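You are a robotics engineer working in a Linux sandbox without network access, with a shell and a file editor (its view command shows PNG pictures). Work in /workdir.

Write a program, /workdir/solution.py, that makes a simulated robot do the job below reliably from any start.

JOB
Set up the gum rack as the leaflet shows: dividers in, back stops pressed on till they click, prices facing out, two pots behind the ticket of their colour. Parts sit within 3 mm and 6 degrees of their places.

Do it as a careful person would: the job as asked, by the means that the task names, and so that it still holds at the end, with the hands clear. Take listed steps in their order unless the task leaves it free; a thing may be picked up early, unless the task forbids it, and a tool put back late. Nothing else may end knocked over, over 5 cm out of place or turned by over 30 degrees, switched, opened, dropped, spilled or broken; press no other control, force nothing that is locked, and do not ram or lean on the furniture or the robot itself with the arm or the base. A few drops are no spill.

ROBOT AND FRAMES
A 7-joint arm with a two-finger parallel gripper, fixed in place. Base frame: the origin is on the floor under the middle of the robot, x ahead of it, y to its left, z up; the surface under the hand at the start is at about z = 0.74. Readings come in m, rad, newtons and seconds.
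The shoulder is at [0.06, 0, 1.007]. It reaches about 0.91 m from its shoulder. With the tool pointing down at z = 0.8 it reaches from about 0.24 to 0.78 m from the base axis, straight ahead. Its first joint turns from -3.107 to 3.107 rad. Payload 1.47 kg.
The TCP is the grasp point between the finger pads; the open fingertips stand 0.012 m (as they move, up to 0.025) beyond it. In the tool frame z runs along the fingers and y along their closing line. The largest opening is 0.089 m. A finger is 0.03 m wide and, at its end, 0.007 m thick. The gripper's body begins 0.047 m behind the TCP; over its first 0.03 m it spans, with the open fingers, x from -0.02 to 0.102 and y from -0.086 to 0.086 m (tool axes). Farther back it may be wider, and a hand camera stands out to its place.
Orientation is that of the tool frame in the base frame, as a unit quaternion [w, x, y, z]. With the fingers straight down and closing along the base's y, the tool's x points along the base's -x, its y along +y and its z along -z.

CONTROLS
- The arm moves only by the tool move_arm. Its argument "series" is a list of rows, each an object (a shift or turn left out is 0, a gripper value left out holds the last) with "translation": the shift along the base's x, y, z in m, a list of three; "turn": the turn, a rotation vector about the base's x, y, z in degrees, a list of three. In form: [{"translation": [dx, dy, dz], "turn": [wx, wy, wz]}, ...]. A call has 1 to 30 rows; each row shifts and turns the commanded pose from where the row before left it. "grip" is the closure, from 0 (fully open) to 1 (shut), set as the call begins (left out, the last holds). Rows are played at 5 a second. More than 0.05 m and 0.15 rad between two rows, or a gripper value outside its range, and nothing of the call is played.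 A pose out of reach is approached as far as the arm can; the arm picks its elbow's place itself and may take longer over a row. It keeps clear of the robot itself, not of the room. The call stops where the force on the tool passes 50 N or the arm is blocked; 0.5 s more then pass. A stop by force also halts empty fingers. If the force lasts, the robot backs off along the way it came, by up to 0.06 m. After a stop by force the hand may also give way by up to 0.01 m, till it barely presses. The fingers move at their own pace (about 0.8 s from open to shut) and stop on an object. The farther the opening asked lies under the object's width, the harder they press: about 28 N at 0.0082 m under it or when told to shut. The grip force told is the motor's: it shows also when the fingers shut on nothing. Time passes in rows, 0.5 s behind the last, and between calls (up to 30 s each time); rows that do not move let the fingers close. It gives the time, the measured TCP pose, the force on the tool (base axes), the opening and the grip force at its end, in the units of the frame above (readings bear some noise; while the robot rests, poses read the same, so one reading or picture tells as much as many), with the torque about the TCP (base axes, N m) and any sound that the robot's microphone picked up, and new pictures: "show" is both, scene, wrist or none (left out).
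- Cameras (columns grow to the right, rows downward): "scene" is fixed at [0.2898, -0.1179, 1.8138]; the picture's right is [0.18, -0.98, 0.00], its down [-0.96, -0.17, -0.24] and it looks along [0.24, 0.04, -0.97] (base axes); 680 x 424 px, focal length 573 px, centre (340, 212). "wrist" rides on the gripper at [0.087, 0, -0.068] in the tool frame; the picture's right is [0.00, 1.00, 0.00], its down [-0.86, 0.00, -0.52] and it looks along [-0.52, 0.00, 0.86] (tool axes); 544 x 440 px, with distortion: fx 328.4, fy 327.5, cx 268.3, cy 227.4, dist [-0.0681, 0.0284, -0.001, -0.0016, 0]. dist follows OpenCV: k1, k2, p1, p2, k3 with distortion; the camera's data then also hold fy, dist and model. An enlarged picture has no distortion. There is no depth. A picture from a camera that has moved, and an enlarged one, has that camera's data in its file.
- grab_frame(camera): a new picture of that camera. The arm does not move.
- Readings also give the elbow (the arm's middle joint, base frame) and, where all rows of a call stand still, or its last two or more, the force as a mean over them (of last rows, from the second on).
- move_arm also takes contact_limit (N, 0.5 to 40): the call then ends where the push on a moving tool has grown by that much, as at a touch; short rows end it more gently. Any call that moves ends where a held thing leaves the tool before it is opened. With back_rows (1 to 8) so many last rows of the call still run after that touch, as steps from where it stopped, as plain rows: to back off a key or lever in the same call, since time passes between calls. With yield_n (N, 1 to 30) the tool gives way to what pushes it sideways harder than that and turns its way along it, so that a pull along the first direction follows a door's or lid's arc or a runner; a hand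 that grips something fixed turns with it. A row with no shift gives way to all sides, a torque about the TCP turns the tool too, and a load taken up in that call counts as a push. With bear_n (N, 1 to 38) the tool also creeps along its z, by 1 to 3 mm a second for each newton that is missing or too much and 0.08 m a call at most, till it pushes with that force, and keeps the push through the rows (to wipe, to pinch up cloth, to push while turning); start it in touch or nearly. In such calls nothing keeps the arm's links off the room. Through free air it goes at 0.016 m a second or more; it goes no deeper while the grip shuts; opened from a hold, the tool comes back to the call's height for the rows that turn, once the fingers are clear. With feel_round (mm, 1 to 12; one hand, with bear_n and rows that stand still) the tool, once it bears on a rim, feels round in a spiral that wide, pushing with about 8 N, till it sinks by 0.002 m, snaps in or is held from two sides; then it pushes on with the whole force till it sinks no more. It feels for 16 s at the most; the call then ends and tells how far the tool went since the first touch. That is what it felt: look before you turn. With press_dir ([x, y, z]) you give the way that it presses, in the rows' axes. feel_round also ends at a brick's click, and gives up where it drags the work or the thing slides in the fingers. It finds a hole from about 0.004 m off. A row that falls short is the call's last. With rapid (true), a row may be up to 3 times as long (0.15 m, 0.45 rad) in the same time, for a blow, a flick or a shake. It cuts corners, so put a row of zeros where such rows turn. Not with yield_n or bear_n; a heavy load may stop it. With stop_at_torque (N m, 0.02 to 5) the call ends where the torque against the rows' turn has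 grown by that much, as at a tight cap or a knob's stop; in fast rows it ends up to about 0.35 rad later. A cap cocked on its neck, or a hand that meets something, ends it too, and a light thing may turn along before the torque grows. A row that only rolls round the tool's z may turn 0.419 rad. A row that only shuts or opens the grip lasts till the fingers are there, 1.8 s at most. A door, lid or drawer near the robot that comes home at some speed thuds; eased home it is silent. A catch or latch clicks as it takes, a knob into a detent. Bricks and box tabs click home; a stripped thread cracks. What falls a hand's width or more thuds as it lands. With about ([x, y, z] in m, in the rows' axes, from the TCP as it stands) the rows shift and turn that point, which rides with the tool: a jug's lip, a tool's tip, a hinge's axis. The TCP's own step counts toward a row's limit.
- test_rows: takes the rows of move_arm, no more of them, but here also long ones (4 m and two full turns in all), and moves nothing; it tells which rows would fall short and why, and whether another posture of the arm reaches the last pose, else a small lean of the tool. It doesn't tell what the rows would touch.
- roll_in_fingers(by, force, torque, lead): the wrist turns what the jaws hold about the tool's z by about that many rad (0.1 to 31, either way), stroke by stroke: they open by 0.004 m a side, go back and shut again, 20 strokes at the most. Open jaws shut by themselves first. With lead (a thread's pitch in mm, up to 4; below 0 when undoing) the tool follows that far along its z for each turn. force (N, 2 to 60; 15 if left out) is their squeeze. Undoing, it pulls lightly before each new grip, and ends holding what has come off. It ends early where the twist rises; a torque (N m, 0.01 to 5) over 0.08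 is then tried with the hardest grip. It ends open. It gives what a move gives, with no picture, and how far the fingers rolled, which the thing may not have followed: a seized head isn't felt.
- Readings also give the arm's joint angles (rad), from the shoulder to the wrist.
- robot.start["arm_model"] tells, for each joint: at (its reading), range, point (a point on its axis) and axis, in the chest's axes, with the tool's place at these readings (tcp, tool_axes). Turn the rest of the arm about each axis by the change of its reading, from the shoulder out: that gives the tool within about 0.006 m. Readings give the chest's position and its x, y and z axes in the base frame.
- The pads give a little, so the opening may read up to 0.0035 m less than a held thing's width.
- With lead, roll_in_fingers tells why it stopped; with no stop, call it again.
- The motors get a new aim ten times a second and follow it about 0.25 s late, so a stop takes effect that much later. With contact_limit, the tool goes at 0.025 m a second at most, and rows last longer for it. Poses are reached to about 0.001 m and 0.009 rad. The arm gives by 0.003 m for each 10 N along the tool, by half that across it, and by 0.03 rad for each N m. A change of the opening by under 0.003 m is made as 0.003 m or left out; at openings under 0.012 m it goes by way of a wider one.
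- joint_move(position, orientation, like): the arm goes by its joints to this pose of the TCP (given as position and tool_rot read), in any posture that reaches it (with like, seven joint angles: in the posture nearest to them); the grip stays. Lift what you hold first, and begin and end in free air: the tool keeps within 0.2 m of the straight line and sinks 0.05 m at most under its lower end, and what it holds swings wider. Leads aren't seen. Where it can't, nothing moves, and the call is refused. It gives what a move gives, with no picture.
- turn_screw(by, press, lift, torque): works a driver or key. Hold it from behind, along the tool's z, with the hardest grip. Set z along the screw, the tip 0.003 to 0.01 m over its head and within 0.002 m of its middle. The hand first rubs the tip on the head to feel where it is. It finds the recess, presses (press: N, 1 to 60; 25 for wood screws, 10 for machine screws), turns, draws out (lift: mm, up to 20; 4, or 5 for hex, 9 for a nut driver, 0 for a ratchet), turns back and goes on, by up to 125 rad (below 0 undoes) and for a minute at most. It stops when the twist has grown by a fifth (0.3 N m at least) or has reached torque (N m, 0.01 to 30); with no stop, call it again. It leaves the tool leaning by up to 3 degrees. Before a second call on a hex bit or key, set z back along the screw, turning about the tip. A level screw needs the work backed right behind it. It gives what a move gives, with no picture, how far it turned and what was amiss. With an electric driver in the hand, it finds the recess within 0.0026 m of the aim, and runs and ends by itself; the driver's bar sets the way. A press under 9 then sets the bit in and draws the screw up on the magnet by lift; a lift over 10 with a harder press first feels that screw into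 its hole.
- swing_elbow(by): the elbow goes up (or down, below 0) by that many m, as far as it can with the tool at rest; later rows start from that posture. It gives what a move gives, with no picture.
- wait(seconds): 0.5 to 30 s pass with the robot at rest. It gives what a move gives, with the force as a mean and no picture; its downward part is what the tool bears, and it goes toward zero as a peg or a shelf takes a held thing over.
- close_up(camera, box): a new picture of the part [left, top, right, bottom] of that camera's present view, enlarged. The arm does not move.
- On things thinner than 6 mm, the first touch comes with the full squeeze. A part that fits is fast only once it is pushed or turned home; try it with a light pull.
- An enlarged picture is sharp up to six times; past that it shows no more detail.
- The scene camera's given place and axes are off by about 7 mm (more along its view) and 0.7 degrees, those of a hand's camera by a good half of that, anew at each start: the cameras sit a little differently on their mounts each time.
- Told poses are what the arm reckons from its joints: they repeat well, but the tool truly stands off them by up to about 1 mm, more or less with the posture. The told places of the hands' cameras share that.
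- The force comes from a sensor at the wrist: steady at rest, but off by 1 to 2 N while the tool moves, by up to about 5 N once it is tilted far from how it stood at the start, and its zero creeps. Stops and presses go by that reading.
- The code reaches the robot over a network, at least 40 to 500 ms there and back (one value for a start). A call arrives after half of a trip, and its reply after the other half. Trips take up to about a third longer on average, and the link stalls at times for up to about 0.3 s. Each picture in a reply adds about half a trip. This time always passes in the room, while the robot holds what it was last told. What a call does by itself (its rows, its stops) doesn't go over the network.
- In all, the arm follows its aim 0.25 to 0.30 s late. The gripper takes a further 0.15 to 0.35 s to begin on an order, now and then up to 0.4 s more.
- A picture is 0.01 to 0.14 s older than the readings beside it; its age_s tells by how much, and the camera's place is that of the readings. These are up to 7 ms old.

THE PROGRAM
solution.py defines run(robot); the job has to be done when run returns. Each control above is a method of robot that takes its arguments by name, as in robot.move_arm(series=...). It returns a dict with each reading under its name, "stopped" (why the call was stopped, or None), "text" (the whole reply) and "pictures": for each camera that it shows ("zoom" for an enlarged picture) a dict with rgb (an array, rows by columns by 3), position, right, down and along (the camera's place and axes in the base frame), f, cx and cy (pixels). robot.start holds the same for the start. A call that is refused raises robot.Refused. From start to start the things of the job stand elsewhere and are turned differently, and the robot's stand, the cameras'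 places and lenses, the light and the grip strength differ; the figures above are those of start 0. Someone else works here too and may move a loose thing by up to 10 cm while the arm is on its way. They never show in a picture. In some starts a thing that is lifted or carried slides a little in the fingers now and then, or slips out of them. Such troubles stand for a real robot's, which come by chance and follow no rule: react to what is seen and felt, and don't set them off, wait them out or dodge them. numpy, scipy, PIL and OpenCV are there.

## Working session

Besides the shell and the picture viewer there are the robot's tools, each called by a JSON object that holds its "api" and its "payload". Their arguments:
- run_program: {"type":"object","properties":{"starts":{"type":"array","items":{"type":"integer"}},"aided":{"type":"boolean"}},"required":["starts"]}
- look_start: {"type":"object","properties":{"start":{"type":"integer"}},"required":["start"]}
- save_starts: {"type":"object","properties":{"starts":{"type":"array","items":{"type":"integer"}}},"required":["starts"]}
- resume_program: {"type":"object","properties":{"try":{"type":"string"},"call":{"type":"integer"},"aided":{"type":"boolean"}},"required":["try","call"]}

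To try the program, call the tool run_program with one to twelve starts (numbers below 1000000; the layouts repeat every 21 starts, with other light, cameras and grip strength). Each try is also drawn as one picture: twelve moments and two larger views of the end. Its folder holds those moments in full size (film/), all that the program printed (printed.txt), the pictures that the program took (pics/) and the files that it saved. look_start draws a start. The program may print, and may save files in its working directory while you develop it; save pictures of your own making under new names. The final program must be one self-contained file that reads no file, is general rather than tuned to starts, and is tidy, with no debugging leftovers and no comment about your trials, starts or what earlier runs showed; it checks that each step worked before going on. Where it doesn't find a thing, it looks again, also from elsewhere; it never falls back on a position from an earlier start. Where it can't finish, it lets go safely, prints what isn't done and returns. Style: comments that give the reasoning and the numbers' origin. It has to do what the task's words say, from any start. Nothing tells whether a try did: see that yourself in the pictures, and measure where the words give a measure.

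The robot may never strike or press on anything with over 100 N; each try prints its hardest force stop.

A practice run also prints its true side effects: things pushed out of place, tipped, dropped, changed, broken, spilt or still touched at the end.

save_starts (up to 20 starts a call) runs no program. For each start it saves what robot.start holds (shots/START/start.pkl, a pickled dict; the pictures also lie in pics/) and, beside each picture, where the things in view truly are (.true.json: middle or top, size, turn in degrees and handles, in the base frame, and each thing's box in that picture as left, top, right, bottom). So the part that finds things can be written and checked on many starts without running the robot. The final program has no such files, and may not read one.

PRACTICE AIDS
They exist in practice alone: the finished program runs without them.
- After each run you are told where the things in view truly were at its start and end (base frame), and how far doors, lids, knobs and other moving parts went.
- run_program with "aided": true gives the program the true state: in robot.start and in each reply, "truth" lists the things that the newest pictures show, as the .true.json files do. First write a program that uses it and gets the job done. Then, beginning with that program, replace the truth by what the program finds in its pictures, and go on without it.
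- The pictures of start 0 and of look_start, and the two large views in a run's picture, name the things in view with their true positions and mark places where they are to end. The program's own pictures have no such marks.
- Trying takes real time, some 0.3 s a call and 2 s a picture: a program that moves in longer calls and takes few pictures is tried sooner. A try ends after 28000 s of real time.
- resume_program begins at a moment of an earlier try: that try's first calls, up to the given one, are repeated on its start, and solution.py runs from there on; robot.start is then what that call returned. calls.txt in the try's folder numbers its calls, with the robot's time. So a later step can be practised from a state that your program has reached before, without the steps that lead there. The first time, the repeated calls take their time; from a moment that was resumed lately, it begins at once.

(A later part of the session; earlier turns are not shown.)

```bash
cd /workdir/dev && wc -l *.py old/*.py && cat p1_shapes.py
```

```text
    73 base.py
     8 build.py
    27 chk.py
    19 chk2.py
    20 col.py
   117 core.py
    62 dbg.py
     4 ed.py
    14 fitdeck.py
    22 fitrest.py
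    21 fitstop.py
    35 leaf.py
    13 mont.py
    23 ortho.py
   279 p1_shapes.py
   393 p2_vision.py
   277 p3_arm.py
   597 p4_job.py
    10 showL.py
    26 t1.py
    34 t2.py
    26 t3.py
    12 t4.py
     6 t5.py
     5 tk.py
     6 tv.py
    62 old/dbg.py
   225 old/p1_shapes.py
   328 old/p2_vision.py
   237 old/p3_arm.py
   597 old/p4_job.py
  3578 total
"""Sets up the gum rack: dividers, back stops, price tickets, then two rows of pots.

The slots leave only 0.6 mm a side, less than the hand camera's mounting error and the
arm's step. So the program calibrates the camera on the deck and the fingers, and before
each part goes in it measures the part in the fingers and the deck in the same picture.
Parts are found by their colours and then measured by laying their outlines on the edges.

Lengths are metres, except in the shapes, which are millimetres measured in close-ups.
"""
import contextlib
import copy
import itertools
from dataclasses import dataclass

import cv2
import numpy as np
from numpy.linalg import inv, norm
from scipy.spatial import ConvexHull
from scipy.spatial.transform import Rotation

MM = 1e-3
DEG = np.pi / 180


class Trouble(Exception):
    """A step cannot be finished."""


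# ---------------------------------------------------------------- poses (4 x 4 matrices)

def pose(place=(0, 0, 0), axes=np.eye(3)):
    result = np.eye(4)
    result[:3, :3], result[:3, 3] = axes, place
    return result


def twist(six):
    """The pose given by a shift and a rotation vector."""
    return pose(six[:3], cv2.Rodrigues(np.array(six[3:], float))[0])


def untwist(frame):
    return np.r_[frame[:3, 3], Rotation.from_matrix(frame[:3, :3]).as_rotvec()]


def flat(x, y, z=0.0, yaw=0.0):
    return twist([x, y, z, 0, 0, yaw])


def tipped(x=0, y=0, z=0):
    """A turn given as a rotation vector in degrees."""
    return twist(np.array([0, 0, 0, x, y, z]) * DEG)


def raised(frame, height):
    return flat(0, 0, height) @ frame


def apply(frame, points):
    return np.asarray(points) @ frame[:3, :3].T + frame[:3, 3]


def unit(vectors):
    return vectors / np.maximum(norm(vectors, axis=-1, keepdims=True), 1e-12)


def wrap(angle):
    return (angle + np.pi) % (2 * np.pi) - np.pi


def yaw_of(frame):
    return np.arctan2(frame[1, 0], frame[0, 0])


def tilt_of(frame):
    """The angle between a frame's z and the upright."""
    return np.arccos(np.clip(frame[2, 2], -1, 1))


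def apart(one, other):
    """Level distance between two poses."""
    return norm(one[:2, 3] - other[:2, 3])


def hand(place, heading, lean=0.0):
    """Tool pose, fingers down, camera towards `heading`; `lean` swings the tips that way."""
    return flat(*place, heading) @ twist([0, 0, 0, np.pi, 0, 0]) @ twist([0, 0, 0, 0, lean, 0])


# ---------------------------------------------------------------- shapes

OTHER, TABLE, DARK, WHITE, WOOD, ORANGE, MINT, PEACH, BLUEBERRY, UNSEEN = range(10)
FLAVOURS = {MINT: "mint", PEACH: "peach", BLUEBERRY: "blueberry"}


class Piece:
    """Points along edges, each with the edge's way and the normals of its two faces."""

    def __init__(self, edges, colour=OTHER, corners=None, planes=None, radius=0.0):
        self.colour, self.corners, self.planes, self.radius = colour, corners, planes, radius
        rows = []
        for start, end, left, right in edges:
            count = int(np.clip(norm(end - start) / (1.5 * MM), 3, 50))
            rows += [(start + (end - start) * (i + 0.5) / count, unit(end - start), left, right)
                     for i in range(count)]
        self.points, self.ways, self.left, self.right = np.array(rows).transpose(1, 0, 2)

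    def moved(self, frame):
        new, axes = copy.copy(self), frame[:3, :3].T
        new.points = apply(frame, self.points)
        new.ways, new.left, new.right = self.ways @ axes, self.left @ axes, self.right @ axes
        if self.corners is not None:
            new.corners, new.planes = apply(frame, self.corners), self.planes @ inv(frame)
        return new

    def hides(self, points, eye, margin):
        """Which of the lines from the points to the eye pass through this piece."""
        if self.planes is None:
            return np.zeros(len(points), bool)
        normals = self.planes[:, :3].T
        rate = (eye - points) @ normals
        cut = (self.radius + margin - points @ normals - self.planes[:, 3]) / (rate + 1e-12)
        enter = np.where(rate < 0, cut, 0).max(axis=1, initial=0)
        return enter < np.where(rate >= 0, cut, 1).min(axis=1, initial=1)


def solid(corners, colour, radius=0.0):
    """The convex body round the corners, grown by `radius` (which rounds its edges)."""
    corners = np.array(corners, float) * MM
    hull = ConvexHull(corners)
    normals, edges = hull.equations[:, :3], []
    for face, neighbours in enumerate(hull.neighbors):
        for k, other in enumerate(neighbours):
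            if other > face and normals[face] @ normals[other] < 0.99999:
                edges.append((*corners[np.delete(hull.simplices[face], k)],
                              normals[face], normals[other]))
    return Piece(edges, colour, corners, np.unique(hull.equations.round(7), axis=0), radius * MM)


def block(xs, ys, zs, colour, radius=0.0):
    spans = [(min(span) + radius, max(span) - radius) for span in (xs, ys, zs)]
    return solid(list(itertools.product(*spans)), colour, radius)


def turned(profile, colour):
    """A round body from (radius, height) pairs."""
    angles = np.arange(0, 360, 10) * DEG
    return solid([(r * np.cos(a), r * np.sin(a), z) for r, z in profile for a in angles], colour)


def drawn(path, normal=(0, 0, 1)):
    """A line on a face, such as the rim of a slot."""
    path, normal = np.array(path, float) * MM, np.array(normal, float)
    return Piece([(a, b, normal, -normal) for a, b in zip(path, path[1:])])


def rim(x, half, y_from, y_to, z, closed=True):
    path = [(x - half, y_from, z), (x - half, y_to, z), (x + half, y_to, z), (x + half, y_from, z)]
    return drawn(path + path[:1] * closed)


def moved(shape, frame):
    return [piece.moved(frame) for piece in shape]


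def bodies(shape):
    """The pieces that are not mere lines."""
    return [piece for piece in shape if piece.corners is not None]


def corners_of(shape):
    return np.vstack([piece.corners for piece in bodies(shape)])


def middle_of(shape):
    """The middle of the box round a shape."""
    corners = corners_of(shape)
    return (corners.min(axis=0) + corners.max(axis=0)) / 2


def heights(shape, frame):
    """The z of a shape's lowest and of its highest point."""
    spans = [apply(frame, piece.corners)[:, 2] + sign * piece.radius
             for piece in bodies(shape) for sign in (-1, 1)]
    return min(map(np.min, spans)), max(map(np.max, spans))


def gap(shape, points):
    """About how near the points come to the shape; below 0 if one is inside."""
    return min((points @ piece.planes[:, :3].T + piece.planes[:, 3]).max(axis=1).min(initial=1)
               - piece.radius for piece in bodies(shape))


def edge_points(shape, spacing):
    """Points along a shape's edges, thinned out to about this spacing."""
    points = np.vstack([piece.points for piece in bodies(shape)])
    return points[np.unique((points / spacing).round(), axis=0, return_index=True)[1]]


class Clutter:
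    """What stands on the table, for telling how much room a move leaves."""

    def __init__(self, pieces):
        self.pieces, self.points = pieces, edge_points(pieces, 3 * MM)

    def room(self, shape, frame):
        return min(gap(shape, apply(inv(frame), self.points)),
                   gap(self.pieces, apply(frame, corners_of(shape))))


# Every shape has its origin in the middle of its underside. The deck's front is towards -y.
LANES = (-62, 0, 62)
NOTCHES = (-93, -31, 31, 93)
FLOOR, STUD_TOP, RAIL_TOP = 10, 18, 24.1
SEAT = 11.3                 # the height at which parts come to rest on the deck, by touch
DECK = ([block((-103.9, 103.9), (-96.45, 96.45), (0, FLOOR), DARK),
         block((-103.9, 103.9), (-96.45, -72.7), (FLOOR, RAIL_TOP), DARK),
         block((-103.9, 103.9), (77.6, 96.45), (FLOOR, RAIL_TOP), DARK)]
        + [block((x - 3.95, x + 3.95), (46.6, 64.45), (FLOOR, STUD_TOP), WHITE) for x in LANES]
        + [rim(x, 23.7, -90.1, -84.95, RAIL_TOP) for x in LANES]
        + [rim(x, 2.6, *ys, RAIL_TOP, closed=False)
           for x in NOTCHES for ys in ((-72.7, -81.3), (77.6, 86.25))])

# Flat parts lie along x, and the fingers close on them along y.
DIVIDER = [solid([(side * x, y, z) for side in (-1, 1) for y in (-1.7, 1.7)
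                  for x, z in [(82.65, 0.3)] + [(71.15 + 11.5 * np.cos(a), 32.2 + 11.5 * np.sin(a))
                                                for a in np.linspace(0, np.pi / 2, 5)]],
                 WHITE, 0.3)]
BACK_STOP = ([block((-22, 22), (-20.5, -15.55), (0, 62), ORANGE, 1.5),
              block((-21.9, 21.9), (-15.55, 20.4), (0, 11), ORANGE, 0.3),
              rim(0, 4.6, -7, 12, 11)]
             + [solid([(side * x, y, z) for x in (17.7, 20.5)
                       for y, z in ((-15.55, 11), (14.2, 11), (-15.55, 35.7))], ORANGE)
                for side in (-1, 1)])
TICKETS = {colour: [block((-23, 23), (-2, 2), (0, 48), colour, 0.8)]   # price towards -y
           for colour in (*FLAVOURS, OTHER)}
POTS = {colour: [turned([(23.5, 0), (25.2, 2), (25.2, 10)], WHITE),
                 turned([(25.35, 10), (25.35, 49)], colour),
                 turned([(25.2, 49), (25.2, 52.3), (23, 55.8), (17.3, 64)], WHITE),
                 turned([(17.3, 64), (17.3, 79.4), (16.3, 80.4)], colour)] for colour in FLAVOURS}

LABEL_HALF, LABEL_FOOT, LABEL_TOP = 20, 17, 42.5                       # a ticket's price label

# The wooden stands in which dividers and tickets come, and their slots (12 mm deep).
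DIVIDER_STAND = [block((-92.2, 92.2), (-67.2, 67.2), (0, 22.4), WOOD, 0.5)]
DIVIDER_SLOTS = [flat(0, y * MM, 10 * MM) for y in (-51, -17, 17, 51)]
TICKET_STAND = [block((-35, 35), (-70, 70), (0, 22.3), WOOD, 0.5)]
TICKET_SLOTS = [flat(0, y * MM, 10 * MM) for y in (-48, 0, 48)]

# The leaflet: an A3 card that leans back by 30 degrees, origin in the middle of its foot.
# All under and behind it counts as solid.
LEAFLET_LEAN = 30 * DEG
LEAFLET = [solid([(x, y, z) for x in (-210, 210)
                  for y, z in ((0, 0), (150, 260), (300, 260), (300, 0))], WHITE)]


def finger_reach(opening):
    """How far the tips stand beyond the TCP: the linkage swings them along an arc."""
    return 24.2 * MM - 2.6 * (opening - 18 * MM) ** 2


def finger_shape(opening):
    """Fingers, their thicker roots and the knuckles, in the tool frame, a little too large."""
    gap, tip = opening / 2 / MM, finger_reach(opening) / MM
    return [block((-depth, depth), (side * inner, side * outer), (tip - back, tip - front), DARK)
            for side in (-1, 1)
            for depth, inner, outer, front, back in ((16, gap, gap + 6.5, 0, 45),
                                                     (14, gap, gap + 12, 16, 45),
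                                                     (21, gap - 3, gap + 22, 35, 75))]


# The tip and the outer edge of each shut finger, on the side that faces the camera.
SHUT_FINGERS = [drawn([(15, side * y, z) for y, z in path], (1, 0, 0))
                for side in (-1, 1) for path in (((1.5, 23.4), (5.6, 23.4)), ((6, 22.4), (6, 9)))]
# The gripper's body, its camera and the arm's last link, as the robot's description bounds them.
HAND_BODY = [block((-25, 25), (-86, 86), (-77, -47), DARK),
             block((0, 105), (-35, 35), (-125, -47), DARK),
             solid([(50 * np.cos(a), 50 * np.sin(a), z)
                    for a in np.arange(0, 360, 30) * DEG for z in (-77, -300)], DARK)]
```

```bash
cd /workdir/dev && cat p2_vision.py
```

```text
# ---------------------------------------------------------------- pictures

# Pictures are scaled until the blue table top has this colour, which undoes light and cast.
TABLE_COLOUR = np.array([100.0, 130.0, 160.0])
# Label: ranges of hue (degrees), saturation and value after that scaling. Later ones win.
COLOURS = {TABLE: ((195, 225), (0.24, 0.53), (0.2, 2)),
           WHITE: ((0, 360), (0, 0.2), (0.45, 2)),
           DARK: ((0, 360), (0, 0.26), (0, 0.43)),
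           WOOD: ((24, 50), (0.18, 0.56), (0.15, 2)),
           ORANGE: ((5, 29), (0.48, 1), (0.15, 2)),
           MINT: ((90, 176), (0.33, 1), (0.12, 2)),
           PEACH: ((312, 359), (0.27, 1), (0.2, 2)),
           BLUEBERRY: ((208, 240), (0.53, 1), (0.2, 2))}


def table_gain(rgb):
    """The factors that give the table its set colour; None if too little of it shows."""
    hue, saturation, _ = cv2.split(cv2.cvtColor(rgb.astype(np.float32), cv2.COLOR_RGB2HSV))
    table = (hue > 185) & (hue < 235) & (saturation > 0.22) & (saturation < 0.55)
    if table.mean() < 0.08:
        return None
    pixels = rgb[table]
    lit = pixels[pixels[:, 2] >= np.percentile(pixels[:, 2], 30)]
    return TABLE_COLOUR / np.median(lit, axis=0)


class View:
    """A picture of the hand camera, with the tool's pose and opening when it was taken."""

    def __init__(self, picture, tool, opening, mount, gain, load=()):
        self.tool, self.opening, self.camera = tool, opening, tool @ mount
        self.focal = np.array([picture["f"], picture.get("fy") or picture["f"]])
        self.middle = np.array([picture["cx"], picture["cy"]])
        self.lens = picture.get("dist")
        rgb = picture["rgb"].astype(np.float32)
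        self.size = np.array(rgb.shape[1::-1])
        # The root evens out the noise, so that edges on the black deck count as well.
        self.tones = cv2.GaussianBlur(np.sqrt(rgb * gain.astype(np.float32) + 4), (0, 0), 0.7)
        hsv = cv2.cvtColor(np.maximum(self.tones ** 2 - 4, 0) / 255, cv2.COLOR_RGB2HSV)
        self.labels = np.zeros(rgb.shape[:2], np.uint8)
        for label, ranges in COLOURS.items():
            low, high = np.array(ranges, float).T
            self.labels[cv2.inRange(hsv, low, high) > 0] = label
        # What is in the way in front of the camera, in the tool frame, and where that shows.
        self.in_hand = finger_shape(opening) + list(load)
        self.blanked = self.blank(self.labels, moved(self.in_hand, tool))
        self.rgb, self.picture, self.gain = picture["rgb"], picture, gain  #DBG

    @property
    def eye(self):
        return self.camera[:3, 3]

    def pixels(self, points):
        """Where points given in the camera's frame show."""
        ray = np.clip(points[..., :2] / np.maximum(points[..., 2:], 1e-3), -1.5, 1.5)
        if self.lens is not None:
            k1, k2, p1, p2, k3 = self.lens
            x, y = ray[..., 0], ray[..., 1]
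            r = x * x + y * y
            scale = 1 + r * (k1 + r * (k2 + r * k3))
            ray = np.stack([x * scale + 2 * p1 * x * y + p2 * (r + 2 * x * x),
                            y * scale + p1 * (r + 2 * y * y) + 2 * p2 * x * y], axis=-1)
        return ray * self.focal + self.middle

    def blank(self, labels, shape):
        """A copy of the labels with UNSEEN wherever a shape in the base frame shows."""
        labels, to_camera = labels.copy(), inv(self.camera)
        for piece in bodies(shape):
            points = apply(to_camera, np.vstack([piece.corners, piece.points]))
            points = points[points[:, 2] > 0.01]
            if len(points):
                hull = cv2.convexHull(self.pixels(points).round().astype(np.int32))
                cv2.fillConvexPoly(labels, hull, UNSEEN)
                cv2.polylines(labels, [hull], True, UNSEEN, 7)
        return labels

    def labels_at(self, points, ignoring=()):
        """The colour labels at points in the base frame; UNSEEN behind the hand, and where
        the pieces to be ignored show."""
        labels = self.blank(self.blanked, ignoring)
        spots = self.pixels(apply(inv(self.camera), points)).round().astype(int)
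        inside = ((spots >= 0) & (spots < self.size)).all(axis=-1)
        spots = np.clip(spots, 0, self.size - 1)
        return np.where(inside, labels[spots[..., 1], spots[..., 0]], UNSEEN).astype(np.uint8)


def sample(image, spots, method):
    spots = spots.astype(np.float32)
    return cv2.remap(image, spots[..., 0], spots[..., 1], method, borderMode=cv2.BORDER_REPLICATE)


# ---------------------------------------------------------------- measuring by edges

class Sight:
    """A shape in a view. place(x) is its pose in the camera's frame for the unknowns x;
    covers are pieces in the shape's own frame that may hide some of it."""

    def __init__(self, view, shape, place, covers=()):
        self.view, self.shape, self.place, self.covers = view, shape, place, list(covers)

    def outline(self, eye):
        """Visible outline points, the edges' ways, the ways out and the colours within."""
        found = []
        for piece in self.shape:
            sight = eye - piece.points
            edge = ((piece.left * sight).sum(axis=1) > 0) != ((piece.right * sight).sum(axis=1) > 0)
            out = unit(np.cross(piece.ways, sight))
            out[((piece.left + piece.right) * out).sum(axis=1) < 0] *= -1
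            points, ways, out = (a[edge] for a in (piece.points + piece.radius * out, piece.ways, out))
            # A drawn line lies on a face, so it is tested from just in front of that.
            probes = points + unit(eye - points) * (MM if piece.planes is None else 0)
            seen = np.ones(len(points), bool)
            for others, margin in ((self.shape, 0.2 * MM), (self.covers, 1.2 * MM)):
                for other in others:
                    if other is not piece:
                        seen[seen] = ~other.hides(probes[seen], eye, margin)
            found.append((points[seen], ways[seen], out[seen], np.full(seen.sum(), piece.colour)))
        return [np.concatenate(column) for column in zip(*found)]

    def match(self, x, slack):
        """Looks across the outline, up to `slack` to each side, for the picture's edges."""
        view, place = self.view, self.place(x)
        points, ways, out, colours = self.outline(inv(place)[:3, 3])
        spots = view.pixels(apply(place, points))
        keep = ((spots > 5) & (spots < view.size - 6)).all(axis=1)
        points, ways, out, colours, spots = (a[keep] for a in (points, ways, out, colours, spots))
        self.points, self.edges, self.across = points, spots, np.zeros_like(spots)
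        self.clear, self.scale, self.reach = np.zeros(len(points), bool), 1.0, 2.0
        if not len(points):
            return
        along = unit(view.pixels(apply(place, points + 1e-4 * ways)) - spots)
        across = along[:, ::-1] * (1, -1)
        across[((view.pixels(apply(place, points + 1e-4 * out)) - spots) * across).sum(axis=1) < 0] *= -1
        self.scale = view.focal[0] / np.median(apply(place, points)[:, 2])      # pixels a metre
        self.reach = np.clip(slack * self.scale, 2, 40)
        steps = np.arange(-np.ceil(self.reach) - 3, np.ceil(self.reach) + 3.1, 0.5)
        lines = spots[:, None] + steps[:, None] * across[:, None]
        tones = np.mean([sample(view.tones, lines + k * along[:, None], cv2.INTER_CUBIC)
                         for k in range(-2, 3)], axis=0)
        slope = norm(tones[:, 6:-4] - tones[:, 4:-6], axis=2)
        # An edge with the piece's colour inside and another outside is the likelier one.
        own = sample(view.labels, lines, cv2.INTER_NEAREST) == colours[:, None]
        likely = np.where(colours[:, None] == OTHER, 1, 0.25 + 0.75 * (own[:, :-10] & ~own[:, 10:]))
        steps = steps[5:-5]
        peaks = (slope[:, 1:-1] >= slope[:, :-2]) & (slope[:, 1:-1] > slope[:, 2:])
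        worth = peaks * (slope * likely * np.exp(-0.5 * (steps / self.reach) ** 2))[:, 1:-1]
        best, rows = worth.argmax(axis=1) + 1, np.arange(len(points))
        before, top, after = (slope[rows, best + k] for k in (-1, 0, 1))
        offset = steps[best] + 0.25 * (before - after) / np.minimum(before - 2 * top + after, -1e-9)
        self.clear = (top > 0.25) & (worth.max(axis=1) > 0)       # 0.25: above the grain
        self.edges = spots + np.where(self.clear, offset, 0)[:, None] * across
        self.across = across

    def misses(self, x):
        spots = self.view.pixels(apply(self.place(x), self.points))
        return ((spots - self.edges) * self.across).sum(axis=1)

    def agreement(self, x):
        """The share of the outline that lies on an edge; 0 if next to none is in view."""
        near = np.abs(self.misses(x)) < max(1.0, 0.3 * MM * self.scale)
        return (near & self.clear).mean() if len(near) >= 20 else 0.0


def fit(sights, spread, slack):
    """The unknowns (expected to be 0, give or take `spread`) that lay the outlines on the
    edges. The search narrows from `slack` down to 0.3 mm."""
    spread = np.array(spread, float)
    x, free = np.zeros(len(spread)), np.eye(len(spread))
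    for reach in np.geomspace(slack, 0.3 * MM, 6):
        for sight in sights:
            sight.match(x, reach)
        for _ in range(3):
            normal, pull = free.copy(), -x / spread
            for sight in sights:
                miss = sight.misses(x)
                rates = np.array([sight.misses(x + 1e-5 * step) - miss for step in free]).T
                rates *= spread / 1e-5
                # Neighbouring points err together, so each counts as if 1.2 pixels unsure.
                weight = sight.clear / (1 + (miss / max(0.5, sight.reach / 4)) ** 2) / 1.2 ** 2
                normal += rates.T @ (rates * weight[:, None])
                pull -= rates.T @ (miss * weight)
            x = x + np.linalg.solve(normal, pull) * spread
    return x


def measure(views, shape, guess, spread, slack, covers=(), about=None):
    """Refines a shape's pose and returns it with its agreement. `spread` tells how far it
    may shift and turn in the frame `about`, by default its own. All is in the base frame."""
    about = guess if about is None else about
    shape, sights = moved(shape, inv(about) @ guess), []
    for view in views:
        start = inv(view.camera) @ about
        sights.append(Sight(view, shape, lambda x, start=start: start @ twist(x),
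                            moved(moved(view.in_hand, view.tool) + list(covers), inv(about))))
    x = fit(sights, spread, slack)
    counts = np.array([len(sight.points) for sight in sights]) + 1e-9
    agreement = np.average([sight.agreement(x) for sight in sights], weights=counts)
    dbg_fit(sights, x, agreement)  #DBG
    return about @ twist(x) @ inv(about) @ guess, agreement


# ---------------------------------------------------------------- finding by colours

class Plan:
    """A view's colour labels thrown on to the table plane, as if seen straight down."""

    def __init__(self, view, level, middle=None, half=0.5, cell=2 * MM, ignoring=()):
        self.eye, self.level, self.cell = view.eye, level, cell
        self.corner = (view.eye[:2] if middle is None else np.asarray(middle)) - half
        ticks = np.arange(0, 2 * half, cell)
        xs, ys = np.meshgrid(self.corner[0] + ticks, self.corner[1] + ticks)
        self.labels = view.labels_at(np.dstack([xs, ys, np.full_like(xs, level)]), ignoring)

    def cells(self, points):
        """Where points above the table show in the plan."""
        stretch = (self.eye[2] - self.level) / np.maximum(self.eye[2] - points[..., 2:], 0.02)
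        return (self.eye[:2] + (points[..., :2] - self.eye[:2]) * stretch - self.corner) / self.cell

    def place(self, cell, height):
        """The x, y of the point at this height over the table that shows in the cell."""
        shrink = 1 - height / (self.eye[2] - self.level)
        return self.eye[:2] + (self.corner + np.asarray(cell) * self.cell - self.eye[:2]) * shrink

    def slide(self, shape, frame, reach):
        """Paints the shape and slides it by up to `reach`: (best score, pose there).
        Each colour scores where it is painted and counts against it just round that."""
        pieces = sorted(bodies(shape), key=lambda piece: (piece.corners @ frame[2, :3]).max())
        outlines = [self.cells(apply(frame, piece.corners)) for piece in pieces]
        low = np.floor(np.vstack(outlines).min(axis=0)).astype(int) - 5
        size = np.ceil(np.vstack(outlines).max(axis=0)).astype(int) + 6 - low
        if size.max() > 600:
            return -1.0, frame
        painted = np.full(size[::-1], UNSEEN, np.uint8)
        for piece, outline in zip(pieces, outlines):
            hull = cv2.convexHull(((outline - low) * 16).round().astype(np.int32))
            cv2.fillConvexPoly(painted, hull, piece.colour, shift=4)
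        reach = int(np.ceil(reach / self.cell))
        window = cv2.warpAffine(self.labels, np.c_[np.eye(2), reach - low], tuple(size + 2 * reach),
                                flags=cv2.INTER_NEAREST, borderValue=UNSEEN)
        score = total = 0.0
        for colour in set(np.unique(painted)) - {OTHER, UNSEEN}:
            own = (painted == colour).astype(np.float32)
            ring = cv2.dilate(own, np.ones((7, 7), np.uint8)) * (1 - own) * (painted != OTHER)
            share = np.sqrt(own.sum())          # so that small marks like the studs count too
            seen = ((window == colour) + 0.4 * (window == UNSEEN)).astype(np.float32)
            kernel = (own / own.sum() - 0.7 * ring / max(ring.sum(), 1)).astype(np.float32)
            score, total = score + share * cv2.matchTemplate(seen, kernel, cv2.TM_CCORR), total + share
        _, best, _, spot = cv2.minMaxLoc(score / total)
        height = apply(frame, np.vstack([p.corners for p in pieces]).mean(axis=0))[2] - self.level
        shift = self.place(np.array(spot) - reach, height) - self.place((0, 0), height)
        return best, flat(*shift) @ frame

    def refine(self, shape, frame, turns, reach):
        """(score, pose) near `frame`, for each of the few best turns about the upright.
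        Squarish things look much alike from several sides, so the edges decide later."""
        def spun(start, angle):
            return flat(*start[:3, 3], angle) @ pose(axes=start[:3, :3])

        tried = [self.slide(shape, spun(frame, angle), reach) for angle in turns]
        scores = np.array([score for score, _ in tried])
        peaks = (scores >= np.roll(scores, 1)) & (scores >= np.roll(scores, -1)) & (scores > 0.6 * scores.max())
        found = []
        for score, frame in sorted(itertools.compress(tried, peaks), key=lambda item: -item[0])[:4]:
            for step in (4 * DEG, 1.5 * DEG) if score > 0.2 and len(turns) > 1 else ():
                score, frame = max((self.slide(shape, spun(frame, k * step), 8 * MM) for k in range(-2, 3)),
                                   key=lambda item: item[0])
            found.append((score, frame))
        return found

    def find(self, shape, colour, size, height, turns):
        """(score, pose) wherever a shape may be. It is about `size` across, and its main
        `colour` is centred `height` over the table."""
        width = int(size / self.cell) | 1
        density = cv2.GaussianBlur((self.labels == colour).astype(np.float32), (0, 0), width / 4)
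        found = []
        for _ in range(14):
            _, peak, _, spot = cv2.minMaxLoc(density)
            if peak < 0.22:
                break
            cv2.circle(density, spot, int(0.8 * width), 0, -1)
            found += self.refine(shape, flat(*self.place(spot, height), self.level), turns, 0.45 * size)
        return [item for item in found if item[0] > 0.35]

    def patches(self, colour, bridge):
        """The x, y of each patch of a colour on the table, after bridging gaps such as print.
        The least area is that of a ticket seen edge on."""
        kernel = np.ones((int(bridge / self.cell) | 1,) * 2, np.uint8)
        mask = cv2.morphologyEx((self.labels == colour).astype(np.uint8), cv2.MORPH_CLOSE, kernel)
        table = cv2.morphologyEx((self.labels == TABLE).astype(np.uint8), cv2.MORPH_OPEN,
                                 np.ones((5, 5)))
        if not table.any():
            return []
        self.labels[mask > 0] = colour
        top = cv2.convexHull(cv2.findNonZero(table))
        _, _, stats, middles = cv2.connectedComponentsWithStats(mask)
        return [self.corner + middle * self.cell
                for area, middle in zip(stats[1:, cv2.CC_STAT_AREA], middles[1:])
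                if area * self.cell ** 2 > 150 * MM ** 2
                and cv2.pointPolygonTest(top, tuple(middle), False) > 0]


def crossing(plans, points):
    """Where the lines from the plans' eyes through the points come nearest to each other,
    and by how much they miss. A slight pull towards the points copes with parallel lines."""
    across = [np.eye(3) * 1.001 - np.outer(*[unit(point - plan.eye)] * 2)
              for plan, point in zip(plans, points)]
    place = np.linalg.solve(sum(across), sum(a @ point for a, point in zip(across, points)))
    return place, np.mean([norm(a @ (place - point)) for a, point in zip(across, points)])


# Ways to lie, 20 to 30 degrees apart; they include lying on each side of a box.
ATTITUDES = [tipped(z=yaw) @ tipped(y=pitch) @ tipped(x=roll) for yaw in range(0, 360, 20)
             for pitch in range(-90, 91, 30) for roll in range(0, 360 if abs(pitch) < 90 else 1, 30)]


def attitudes(plans, shape, centre):
    """The likeliest (score, pose) of a shape that lies anyhow with its middle near `centre`."""
    middle, corners = middle_of(shape), corners_of(shape)

    def tried(turn, centre, reach):
        slid = [plan.slide(shape, pose(centre) @ turn @ pose(-middle), reach) for plan in plans]
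        centre, miss = crossing(plans, [apply(frame, middle) for _, frame in slid])
        sunk = plans[0].level - centre[2] - apply(turn, corners - middle)[:, 2].min()
        return np.mean([score for score, _ in slid]) - 15 * miss - 10 * max(0, sunk), turn, centre

    # Turns that give the same set of corners look the same, and are tried once.
    turns = {np.sort((apply(turn, corners - middle) @ (1, 2.7, 7.3) / MM).round()).tobytes(): turn
             for turn in ATTITUDES}
    found = []
    for best in sorted((tried(turn, centre, 24 * MM) for turn in turns.values()),
                       key=lambda item: -item[0])[:10]:
        for angle in (8, 8, 4, 2):
            for step in np.vstack([np.eye(3), -np.eye(3)]) * angle:
                best = max(best, tried(tipped(*step) @ best[1], best[2], 8 * MM),
                           key=lambda item: item[0])
        found.append((best[0], pose(best[2]) @ best[1] @ pose(-middle)))
    return found


def distinct(scored, spacing):
    """Of (score, pose) pairs closer together than `spacing`, only the best."""
    kept = []
    for item in sorted(scored, key=lambda item: -item[0]):
        if all(apart(item[1], other[1]) > spacing for other in kept):
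            kept.append(item)
    return kept


def find_leaflet(views, level):
    """The leaflet's pose (y away from the robot) and the length of foot that was seen.
    Its foot is the longest straight border between a large white patch and the table."""
    border = []
    for view in views:
        plan = Plan(view, level)
        white = cv2.morphologyEx((plan.labels == WHITE).astype(np.uint8), cv2.MORPH_CLOSE, np.ones((5, 5)))
        white = cv2.morphologyEx(white, cv2.MORPH_OPEN, np.ones((5, 5)))
        _, patches, stats, _ = cv2.connectedComponentsWithStats(white)
        large = (white > 0) & (stats[patches, cv2.CC_STAT_AREA] * plan.cell ** 2 > 0.008)
        inner = cv2.erode(large.astype(np.uint8), np.ones((3, 3))) > 0
        by_table = cv2.dilate((plan.labels == TABLE).astype(np.uint8), np.ones((7, 7))) > 0
        rows, columns = np.nonzero(large & ~inner & by_table)
        border.append(plan.corner + np.c_[columns, rows] * plan.cell)
    border = np.vstack(border)
    border = border[norm(border, axis=1) < 1.2]
    best = np.zeros((0, 2))
    for first, second in np.random.default_rng(0).choice(border, (400, 2)) if len(border) else []:
        normal = unit((second - first)[::-1] * (1, -1))
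        if norm(second - first) > 0.08 and abs(normal @ unit(first + second)) > 0.6:
            on_line = border[np.abs((border - first) @ normal) < 5 * MM]
            best = max(best, on_line, key=len)
    if len(best) < 50:
        return None, 0.0
    middle = best.mean(axis=0)
    way = np.linalg.svd(best - middle, full_matrices=False)[2][0]
    way *= np.sign(way[0] * middle[1] - way[1] * middle[0])
    low, high = np.percentile((best - middle) @ way, (0.5, 99.5))
    return flat(*(middle + way * (low + high) / 2), level, np.arctan2(way[1], way[0])), high - low


def read_lanes(view, leaflet):
    """The flavours from left to right in the leaflet's last panel, the rack from above."""
    across, up = np.meshgrid(np.arange(0.1, 0.22, MM), np.arange(0.01, 0.11, MM))
    labels = view.labels_at(apply(leaflet, np.stack(
        [across, up * np.sin(LEAFLET_LEAN), up * np.cos(LEAFLET_LEAN)], axis=-1)))
    # Each flavour has two drawn caps of about 140 square mm; lanes are drawn 27 mm apart.
    if any((labels == colour).sum() < 120 for colour in FLAVOURS):
        return None
    places = {colour: np.median(across[labels == colour]) for colour in FLAVOURS}
    order = sorted(places, key=places.get)
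    gaps = np.diff([places[colour] for colour in order])
    return order if (np.abs(gaps - 27 * MM) < 7 * MM).all() else None
```

```bash
cd /workdir/dev && cat p3_arm.py
```

```text
# ---------------------------------------------------------------- the arm

# The arm's aim moves on a grid: millimetres, and 0.009 rad about each base axis.
GRID = np.array([MM, MM, MM, 0.009, 0.009, 0.009])
ROW_SHIFT, ROW_TURN = 0.04, 0.14            # a little under the limits of a row
STILL = np.zeros(6)
FULL_OPENING = 0.089
TOUCH = 5                                   # N; clear of the 2 N that moving adds to the reading
HEADROOM = 0.105                            # the filled rack is 92 mm high
HAND_POINTS = edge_points(finger_shape(0.04) + HAND_BODY, 15 * MM)
HAND_CORNERS = corners_of(finger_shape(0.02) + HAND_BODY)


class Slipped(Trouble):
    """The held part has left the fingers."""


def heading_of(tool):
    return np.arctan2(tool[1, 1], tool[0, 1]) + np.pi / 2


def lean_of(tool):
    return np.pi - tilt_of(tool)


def step_between(start, end):
    """The shift and the turn, in base axes, that take one pose to another."""
    return np.r_[end[:3, 3] - start[:3, 3],
                 Rotation.from_matrix(end[:3, :3] @ start[:3, :3].T).as_rotvec()]


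def stepped(start, step):
    return pose(start[:3, 3]) @ twist(step) @ pose(axes=start[:3, :3])


def shortfall(have, want):
    """A cost that grows from 0 to 1 as a margin shrinks from what is wanted to nothing."""
    return max(0.0, 1 - have / want) ** 2


def easiest(options, strain):
    """Of (cost, option) pairs the option with the least cost and strain together, or None."""
    best, chosen = np.inf, None
    for cost, option in sorted(options, key=lambda pair: pair[0]):
        if cost >= best:
            break
        total = cost + strain(option)
        if total < best:
            best, chosen = total, option
    return chosen


class Arm:
    """Moves, pictures, and what the arm can reach without touching the leaflet."""

    def __init__(self, robot):
        self.robot, self.model = robot, robot.start["arm_model"]
        self.sounds = ""
        self.note(robot.start)
        picture = robot.start["pictures"]["wrist"]
        axes = Rotation.from_matrix(np.transpose([picture[k] for k in ("right", "down", "along")]))
        self.mount = inv(self.tool) @ pose(picture["position"], axes.as_matrix())
        self.gain = np.ones(3)
        self.chest = np.array(robot.start["chest position"])
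        shoulder, elbow, wrist = (np.array(self.model["point"][i]) for i in (1, 3, 5))
        self.shoulder = self.chest + shoulder
        self.span = norm(elbow - shoulder) + norm(wrist - elbow)
        self.wrist = np.array(self.model["tool_axes"]) @ (wrist - self.model["tcp"])
        self.level = 0.74               # the table; calibration refines it
        self.headroom = HEADROOM
        self.leaflet = None
        self.load = []                  # the pieces of the held part, in the tool frame
        self.load_width = 0.0

    def note(self, reply):
        self.tool = pose(reply["position"],
                         Rotation.from_quat(np.roll(reply["tool_rot"], -1)).as_matrix())
        self.joints, self.opening = np.array(reply["joint angles"]), reply["gripper_width"]
        self.stopped = reply.get("stopped")
        self.sounds += str(reply.get("heard", ""))
        dbg_reply(self, reply)  #DBG

    def look(self, zoom=1.0, at=None):
        """A picture of the hand camera, enlarged round the point `at`."""
        if zoom == 1:
            reply = self.robot.grab_frame(camera="wrist")
        else:
            wide = self.robot.start["pictures"]["wrist"]
            size = np.array(wide["rgb"].shape[1::-1])
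            point = apply(inv(self.tool @ self.mount), at)
            spot = point[:2] / point[2] * wide["f"] + (wide["cx"], wide["cy"])
            corner = np.clip(spot - size / zoom / 2, 0, size - size / zoom)
            box = np.r_[corner, corner + size / zoom]
            reply = self.robot.close_up(camera="wrist", box=box.tolist())
        picture = reply["pictures"]["wrist" if zoom == 1 else "zoom"]
        dbg_truth(reply)  #DBG
        gain = table_gain(picture["rgb"])
        self.gain = self.gain if gain is None else gain
        return View(picture, self.tool, self.opening, self.mount, self.gain, self.load)

    # ---- reach

    def azimuth(self, place):
        return np.arctan2(place[1] - self.shoulder[1], place[0] - self.shoulder[0])

    def spare_reach(self, tool):
        """The wrist lies behind the TCP, and beside the tool's axis towards the shoulder."""
        x, y, z = apply(inv(tool), self.shoulder)
        return self.span - np.hypot(np.hypot(x, y) - norm(self.wrist[:2]), z - self.wrist[2])

    def outlook(self, azimuth):
        """From here the camera looks straight down on a strip from 0.26 to 0.88 m out."""
        return flat(*self.shoulder[:2], self.level, azimuth) @ hand((0.5, 0, 0.36), 0, 34 * DEG)

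    def drawn_in(self, tool, by):
        angle = self.azimuth(tool[:3, 3])
        return flat(-by * np.cos(angle), -by * np.sin(angle)) @ tool

    def within_reach(self, tool):
        for _ in range(3):
            tool = self.drawn_in(tool, max(0.0, 9 * MM - self.spare_reach(tool)))
        return tool

    def links(self, joints):
        """The tool's pose at these joint angles, a point on each joint, and its axis."""
        model, chain, points, axes = self.model, pose(self.chest), [], []
        for point, axis, change in zip(np.array(model["point"]), unit(np.array(model["axis"])),
                                       joints - model["at"]):
            points.append(apply(chain, point))
            axes.append(chain[:3, :3] @ axis)
            chain = chain @ twist([*point, *(axis * change)]) @ pose(-point)
        tool = chain @ pose(model["tcp"], np.transpose(model["tool_axes"]))
        return tool, np.array(points), np.array(axes)

    def posture(self, tool):
        """The joint angles for this pose with the elbow on top; None if there are none."""
        if self.spare_reach(tool) < 6 * MM:
            return None
        azimuth = self.azimuth(tool[:3, 3])
        joints = np.array([azimuth, 0.2, 0, 1.6, 0, 1.3, wrap(azimuth - heading_of(tool))])
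        for _ in range(30):
            now, points, axes = self.links(joints)
            miss = step_between(now, tool)
            if norm(miss) < 2e-3:
                joints[6] = wrap(joints[6])
                return joints
            rates = np.hstack([np.cross(axes, now[:3, 3] - points), axes]).T
            rates[:, 2] = 0
            change = rates.T @ np.linalg.solve(rates @ rates.T + 1e-5 * np.eye(6), miss)
            joints += change / max(1, np.abs(change).max() / 0.4)
        return None

    def clearance(self, tool, load=None):
        """How far hand and load stay from the leaflet."""
        if self.leaflet is None:
            return 1.0
        corners = [piece.corners for piece in bodies(self.load if load is None else load)]
        return gap(LEAFLET, apply(inv(self.leaflet) @ tool, np.vstack([HAND_POINTS] + corners)))

    def strain(self, tool, load=None):
        """0 for an easy pose, about 1 for each margin that is nearly used up, else infinite."""
        room = self.clearance(tool, load)
        joints = self.posture(tool) if room > 3 * MM else None
        if joints is None:
            return np.inf
        limits = np.array(self.model["range"])
        slack = np.minimum(joints - limits[:, 0], limits[:, 1] - joints)
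        # The wrist is 50 mm thick, and a straight one (sixth joint at 0) turns unsteadily.
        if slack.min() < 0.1 or joints[5] < 0.15 or \
                self.links(joints)[1][5, 2] < self.level + HEADROOM + 0.05:
            return np.inf
        return (shortfall(room, 0.03) + shortfall(self.spare_reach(tool), 0.035)
                + shortfall(slack[6], 0.8) + shortfall(joints[5], 0.5))

    # ---- moves

    def play(self, steps, **options):
        rows = [{"translation": step[:3].tolist(), "turn": (step[3:] / DEG).tolist()}
                for step in steps]
        self.note(self.robot.move_arm(series=rows, **options))
        # A back stop held by its sides may settle 3 mm on to its ribs, but no part more.
        if self.load and ("left the tool" in str(self.stopped)
                          or self.opening < max(2 * MM, self.load_width - 5 * MM)):
            raise Slipped("it slipped out of the fingers")

    def follow(self, path, pace=ROW_SHIFT, **options):
        """Goes straight from pose to pose, `pace` a row. False if the robot stopped it."""
        steps = []
        for start, end in zip([self.tool] + path, path):
            step = step_between(start, end)
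            count = int(max(norm(step[:3]) / pace, norm(step[3:]) / ROW_TURN) + 0.99) or 1
            steps += [step / count] * count
        steps.append(STILL)
        for first in range(0, len(steps), 30):
            self.play(steps[first:first + 30], **options)
            if self.stopped:
                return False
        return True

    def creep(self, goal, pace=5 * MM):
        """Goes to `goal` slowly enough to stop at a touch. False if it did."""
        return self.follow([goal], pace, contact_limit=TOUCH)

    def grip(self, opening):
        self.play([STILL], grip=float(np.clip(1 - opening / FULL_OPENING, 0, 1)))

    def aloft(self, tool):
        """The pose, raised until hand and load clear all that stands on the table."""
        corners = np.vstack([HAND_CORNERS] + [piece.corners for piece in bodies(self.load)])
        lowest = apply(tool, corners)[:, 2].min()
        return self.within_reach(raised(tool, max(0.0, self.level + self.headroom - lowest)))

    def travel(self, goal):
        """Up and across to above `goal`, turning the way that keeps the last joint in range."""
        start, end = self.aloft(self.tool), self.aloft(goal)
        joints = self.posture(end)
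        if joints is None:
            raise Trouble("it is out of reach")
        # The heading is about the azimuth less the last joint's angle.
        turn = self.azimuth(end[:3, 3]) - self.azimuth(start[:3, 3]) - joints[6] + self.joints[6]
        turn += wrap(heading_of(end) - heading_of(start) - turn)
        first, last = (untwist(inv(hand(tool[:3, 3], heading_of(tool))) @ tool)
                       for tool in (start, end))
        count = int(max(norm(step_between(start, end)[:3]) / ROW_SHIFT,
                        (abs(turn) + norm(last - first)) / ROW_TURN)) + 1
        shares = np.arange(1, count) / count
        across = [hand(start[:3, 3] * (1 - t) + end[:3, 3] * t, heading_of(start) + turn * t)
                  @ twist(first * (1 - t) + last * t) for t in shares]
        wanted = min(0.025, self.clearance(start), self.clearance(end)) - MM
        for bow in np.arange(0, 0.25, 0.03):        # bow the way towards the robot if need be
            path = [self.aloft(self.drawn_in(tool, bow * np.sin(np.pi * t) ** 0.5))
                    for tool, t in zip(across, shares)] + [end]
            if min(map(self.clearance, path)) >= wanted:
                break
        # A pose given twice is a pause, so that the lagging arm does not cut that corner.
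        up = [start] * 2 if norm(step_between(self.tool, start)) > 2 * MM else []
        if not self.follow(up + path):
            raise Trouble(f"the arm was {self.stopped}")
        if (np.abs(step_between(self.tool, end)) > 3 * GRID).any():
            self.follow([end])

    def sit_up(self, tool):
        """Goes to a pose high in the air by the joints, with the elbow on top. In straight
        moves the elbow wanders sideways, and in time the arm would end up twisted."""
        joints = self.posture(tool)
        turn = np.roll(Rotation.from_matrix(tool[:3, :3]).as_quat(), 1)
        if joints is not None:
            with contextlib.suppress(self.robot.Refused):
                self.note(self.robot.joint_move(position=tool[:3, 3].tolist(),
                                                orientation=turn.tolist(), like=joints.tolist()))

    def go_and_look(self, tool, zoom=1.0, at=None):
        self.travel(tool)
        if abs(self.joints[2]) > 0.2 and not self.load:
            self.sit_up(self.tool)
        return self.look(zoom, at)

    def view(self, target, distance=0.3, sides=(), zoom=1.0):
        """A picture with the point `target` a little above its middle, if possible taken
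        well from one of the `sides` (level directions from the target)."""
        ray = self.mount[:3, :3] @ unit(np.array([0, -0.15, 1]))
        ahead = flat(*-(self.mount[:3, 3] + distance * ray))
        options = []
        for turn, lean in itertools.product(np.arange(-150, 151, 15) * DEG,
                                            np.arange(0, 61, 10) * DEG):
            tool = hand(target, self.azimuth(target) + turn, lean) @ ahead
            cost = 0.1 * abs(turn + self.joints[6]) + 0.1 * abs(turn) + lean * (0.5 + abs(turn))
            if len(sides):
                cost += 10 * max(0.0, 0.42 - max(-np.dot(sides, tool[:3, :3] @ ray)))
            options.append((cost, tool))
        tool = easiest(options, lambda tool: self.strain(self.aloft(tool))
                       + 20 * norm(step_between(tool, self.aloft(tool))))
        if tool is None:
            raise Trouble("it cannot be looked at")
        return self.go_and_look(tool, zoom, target)
```

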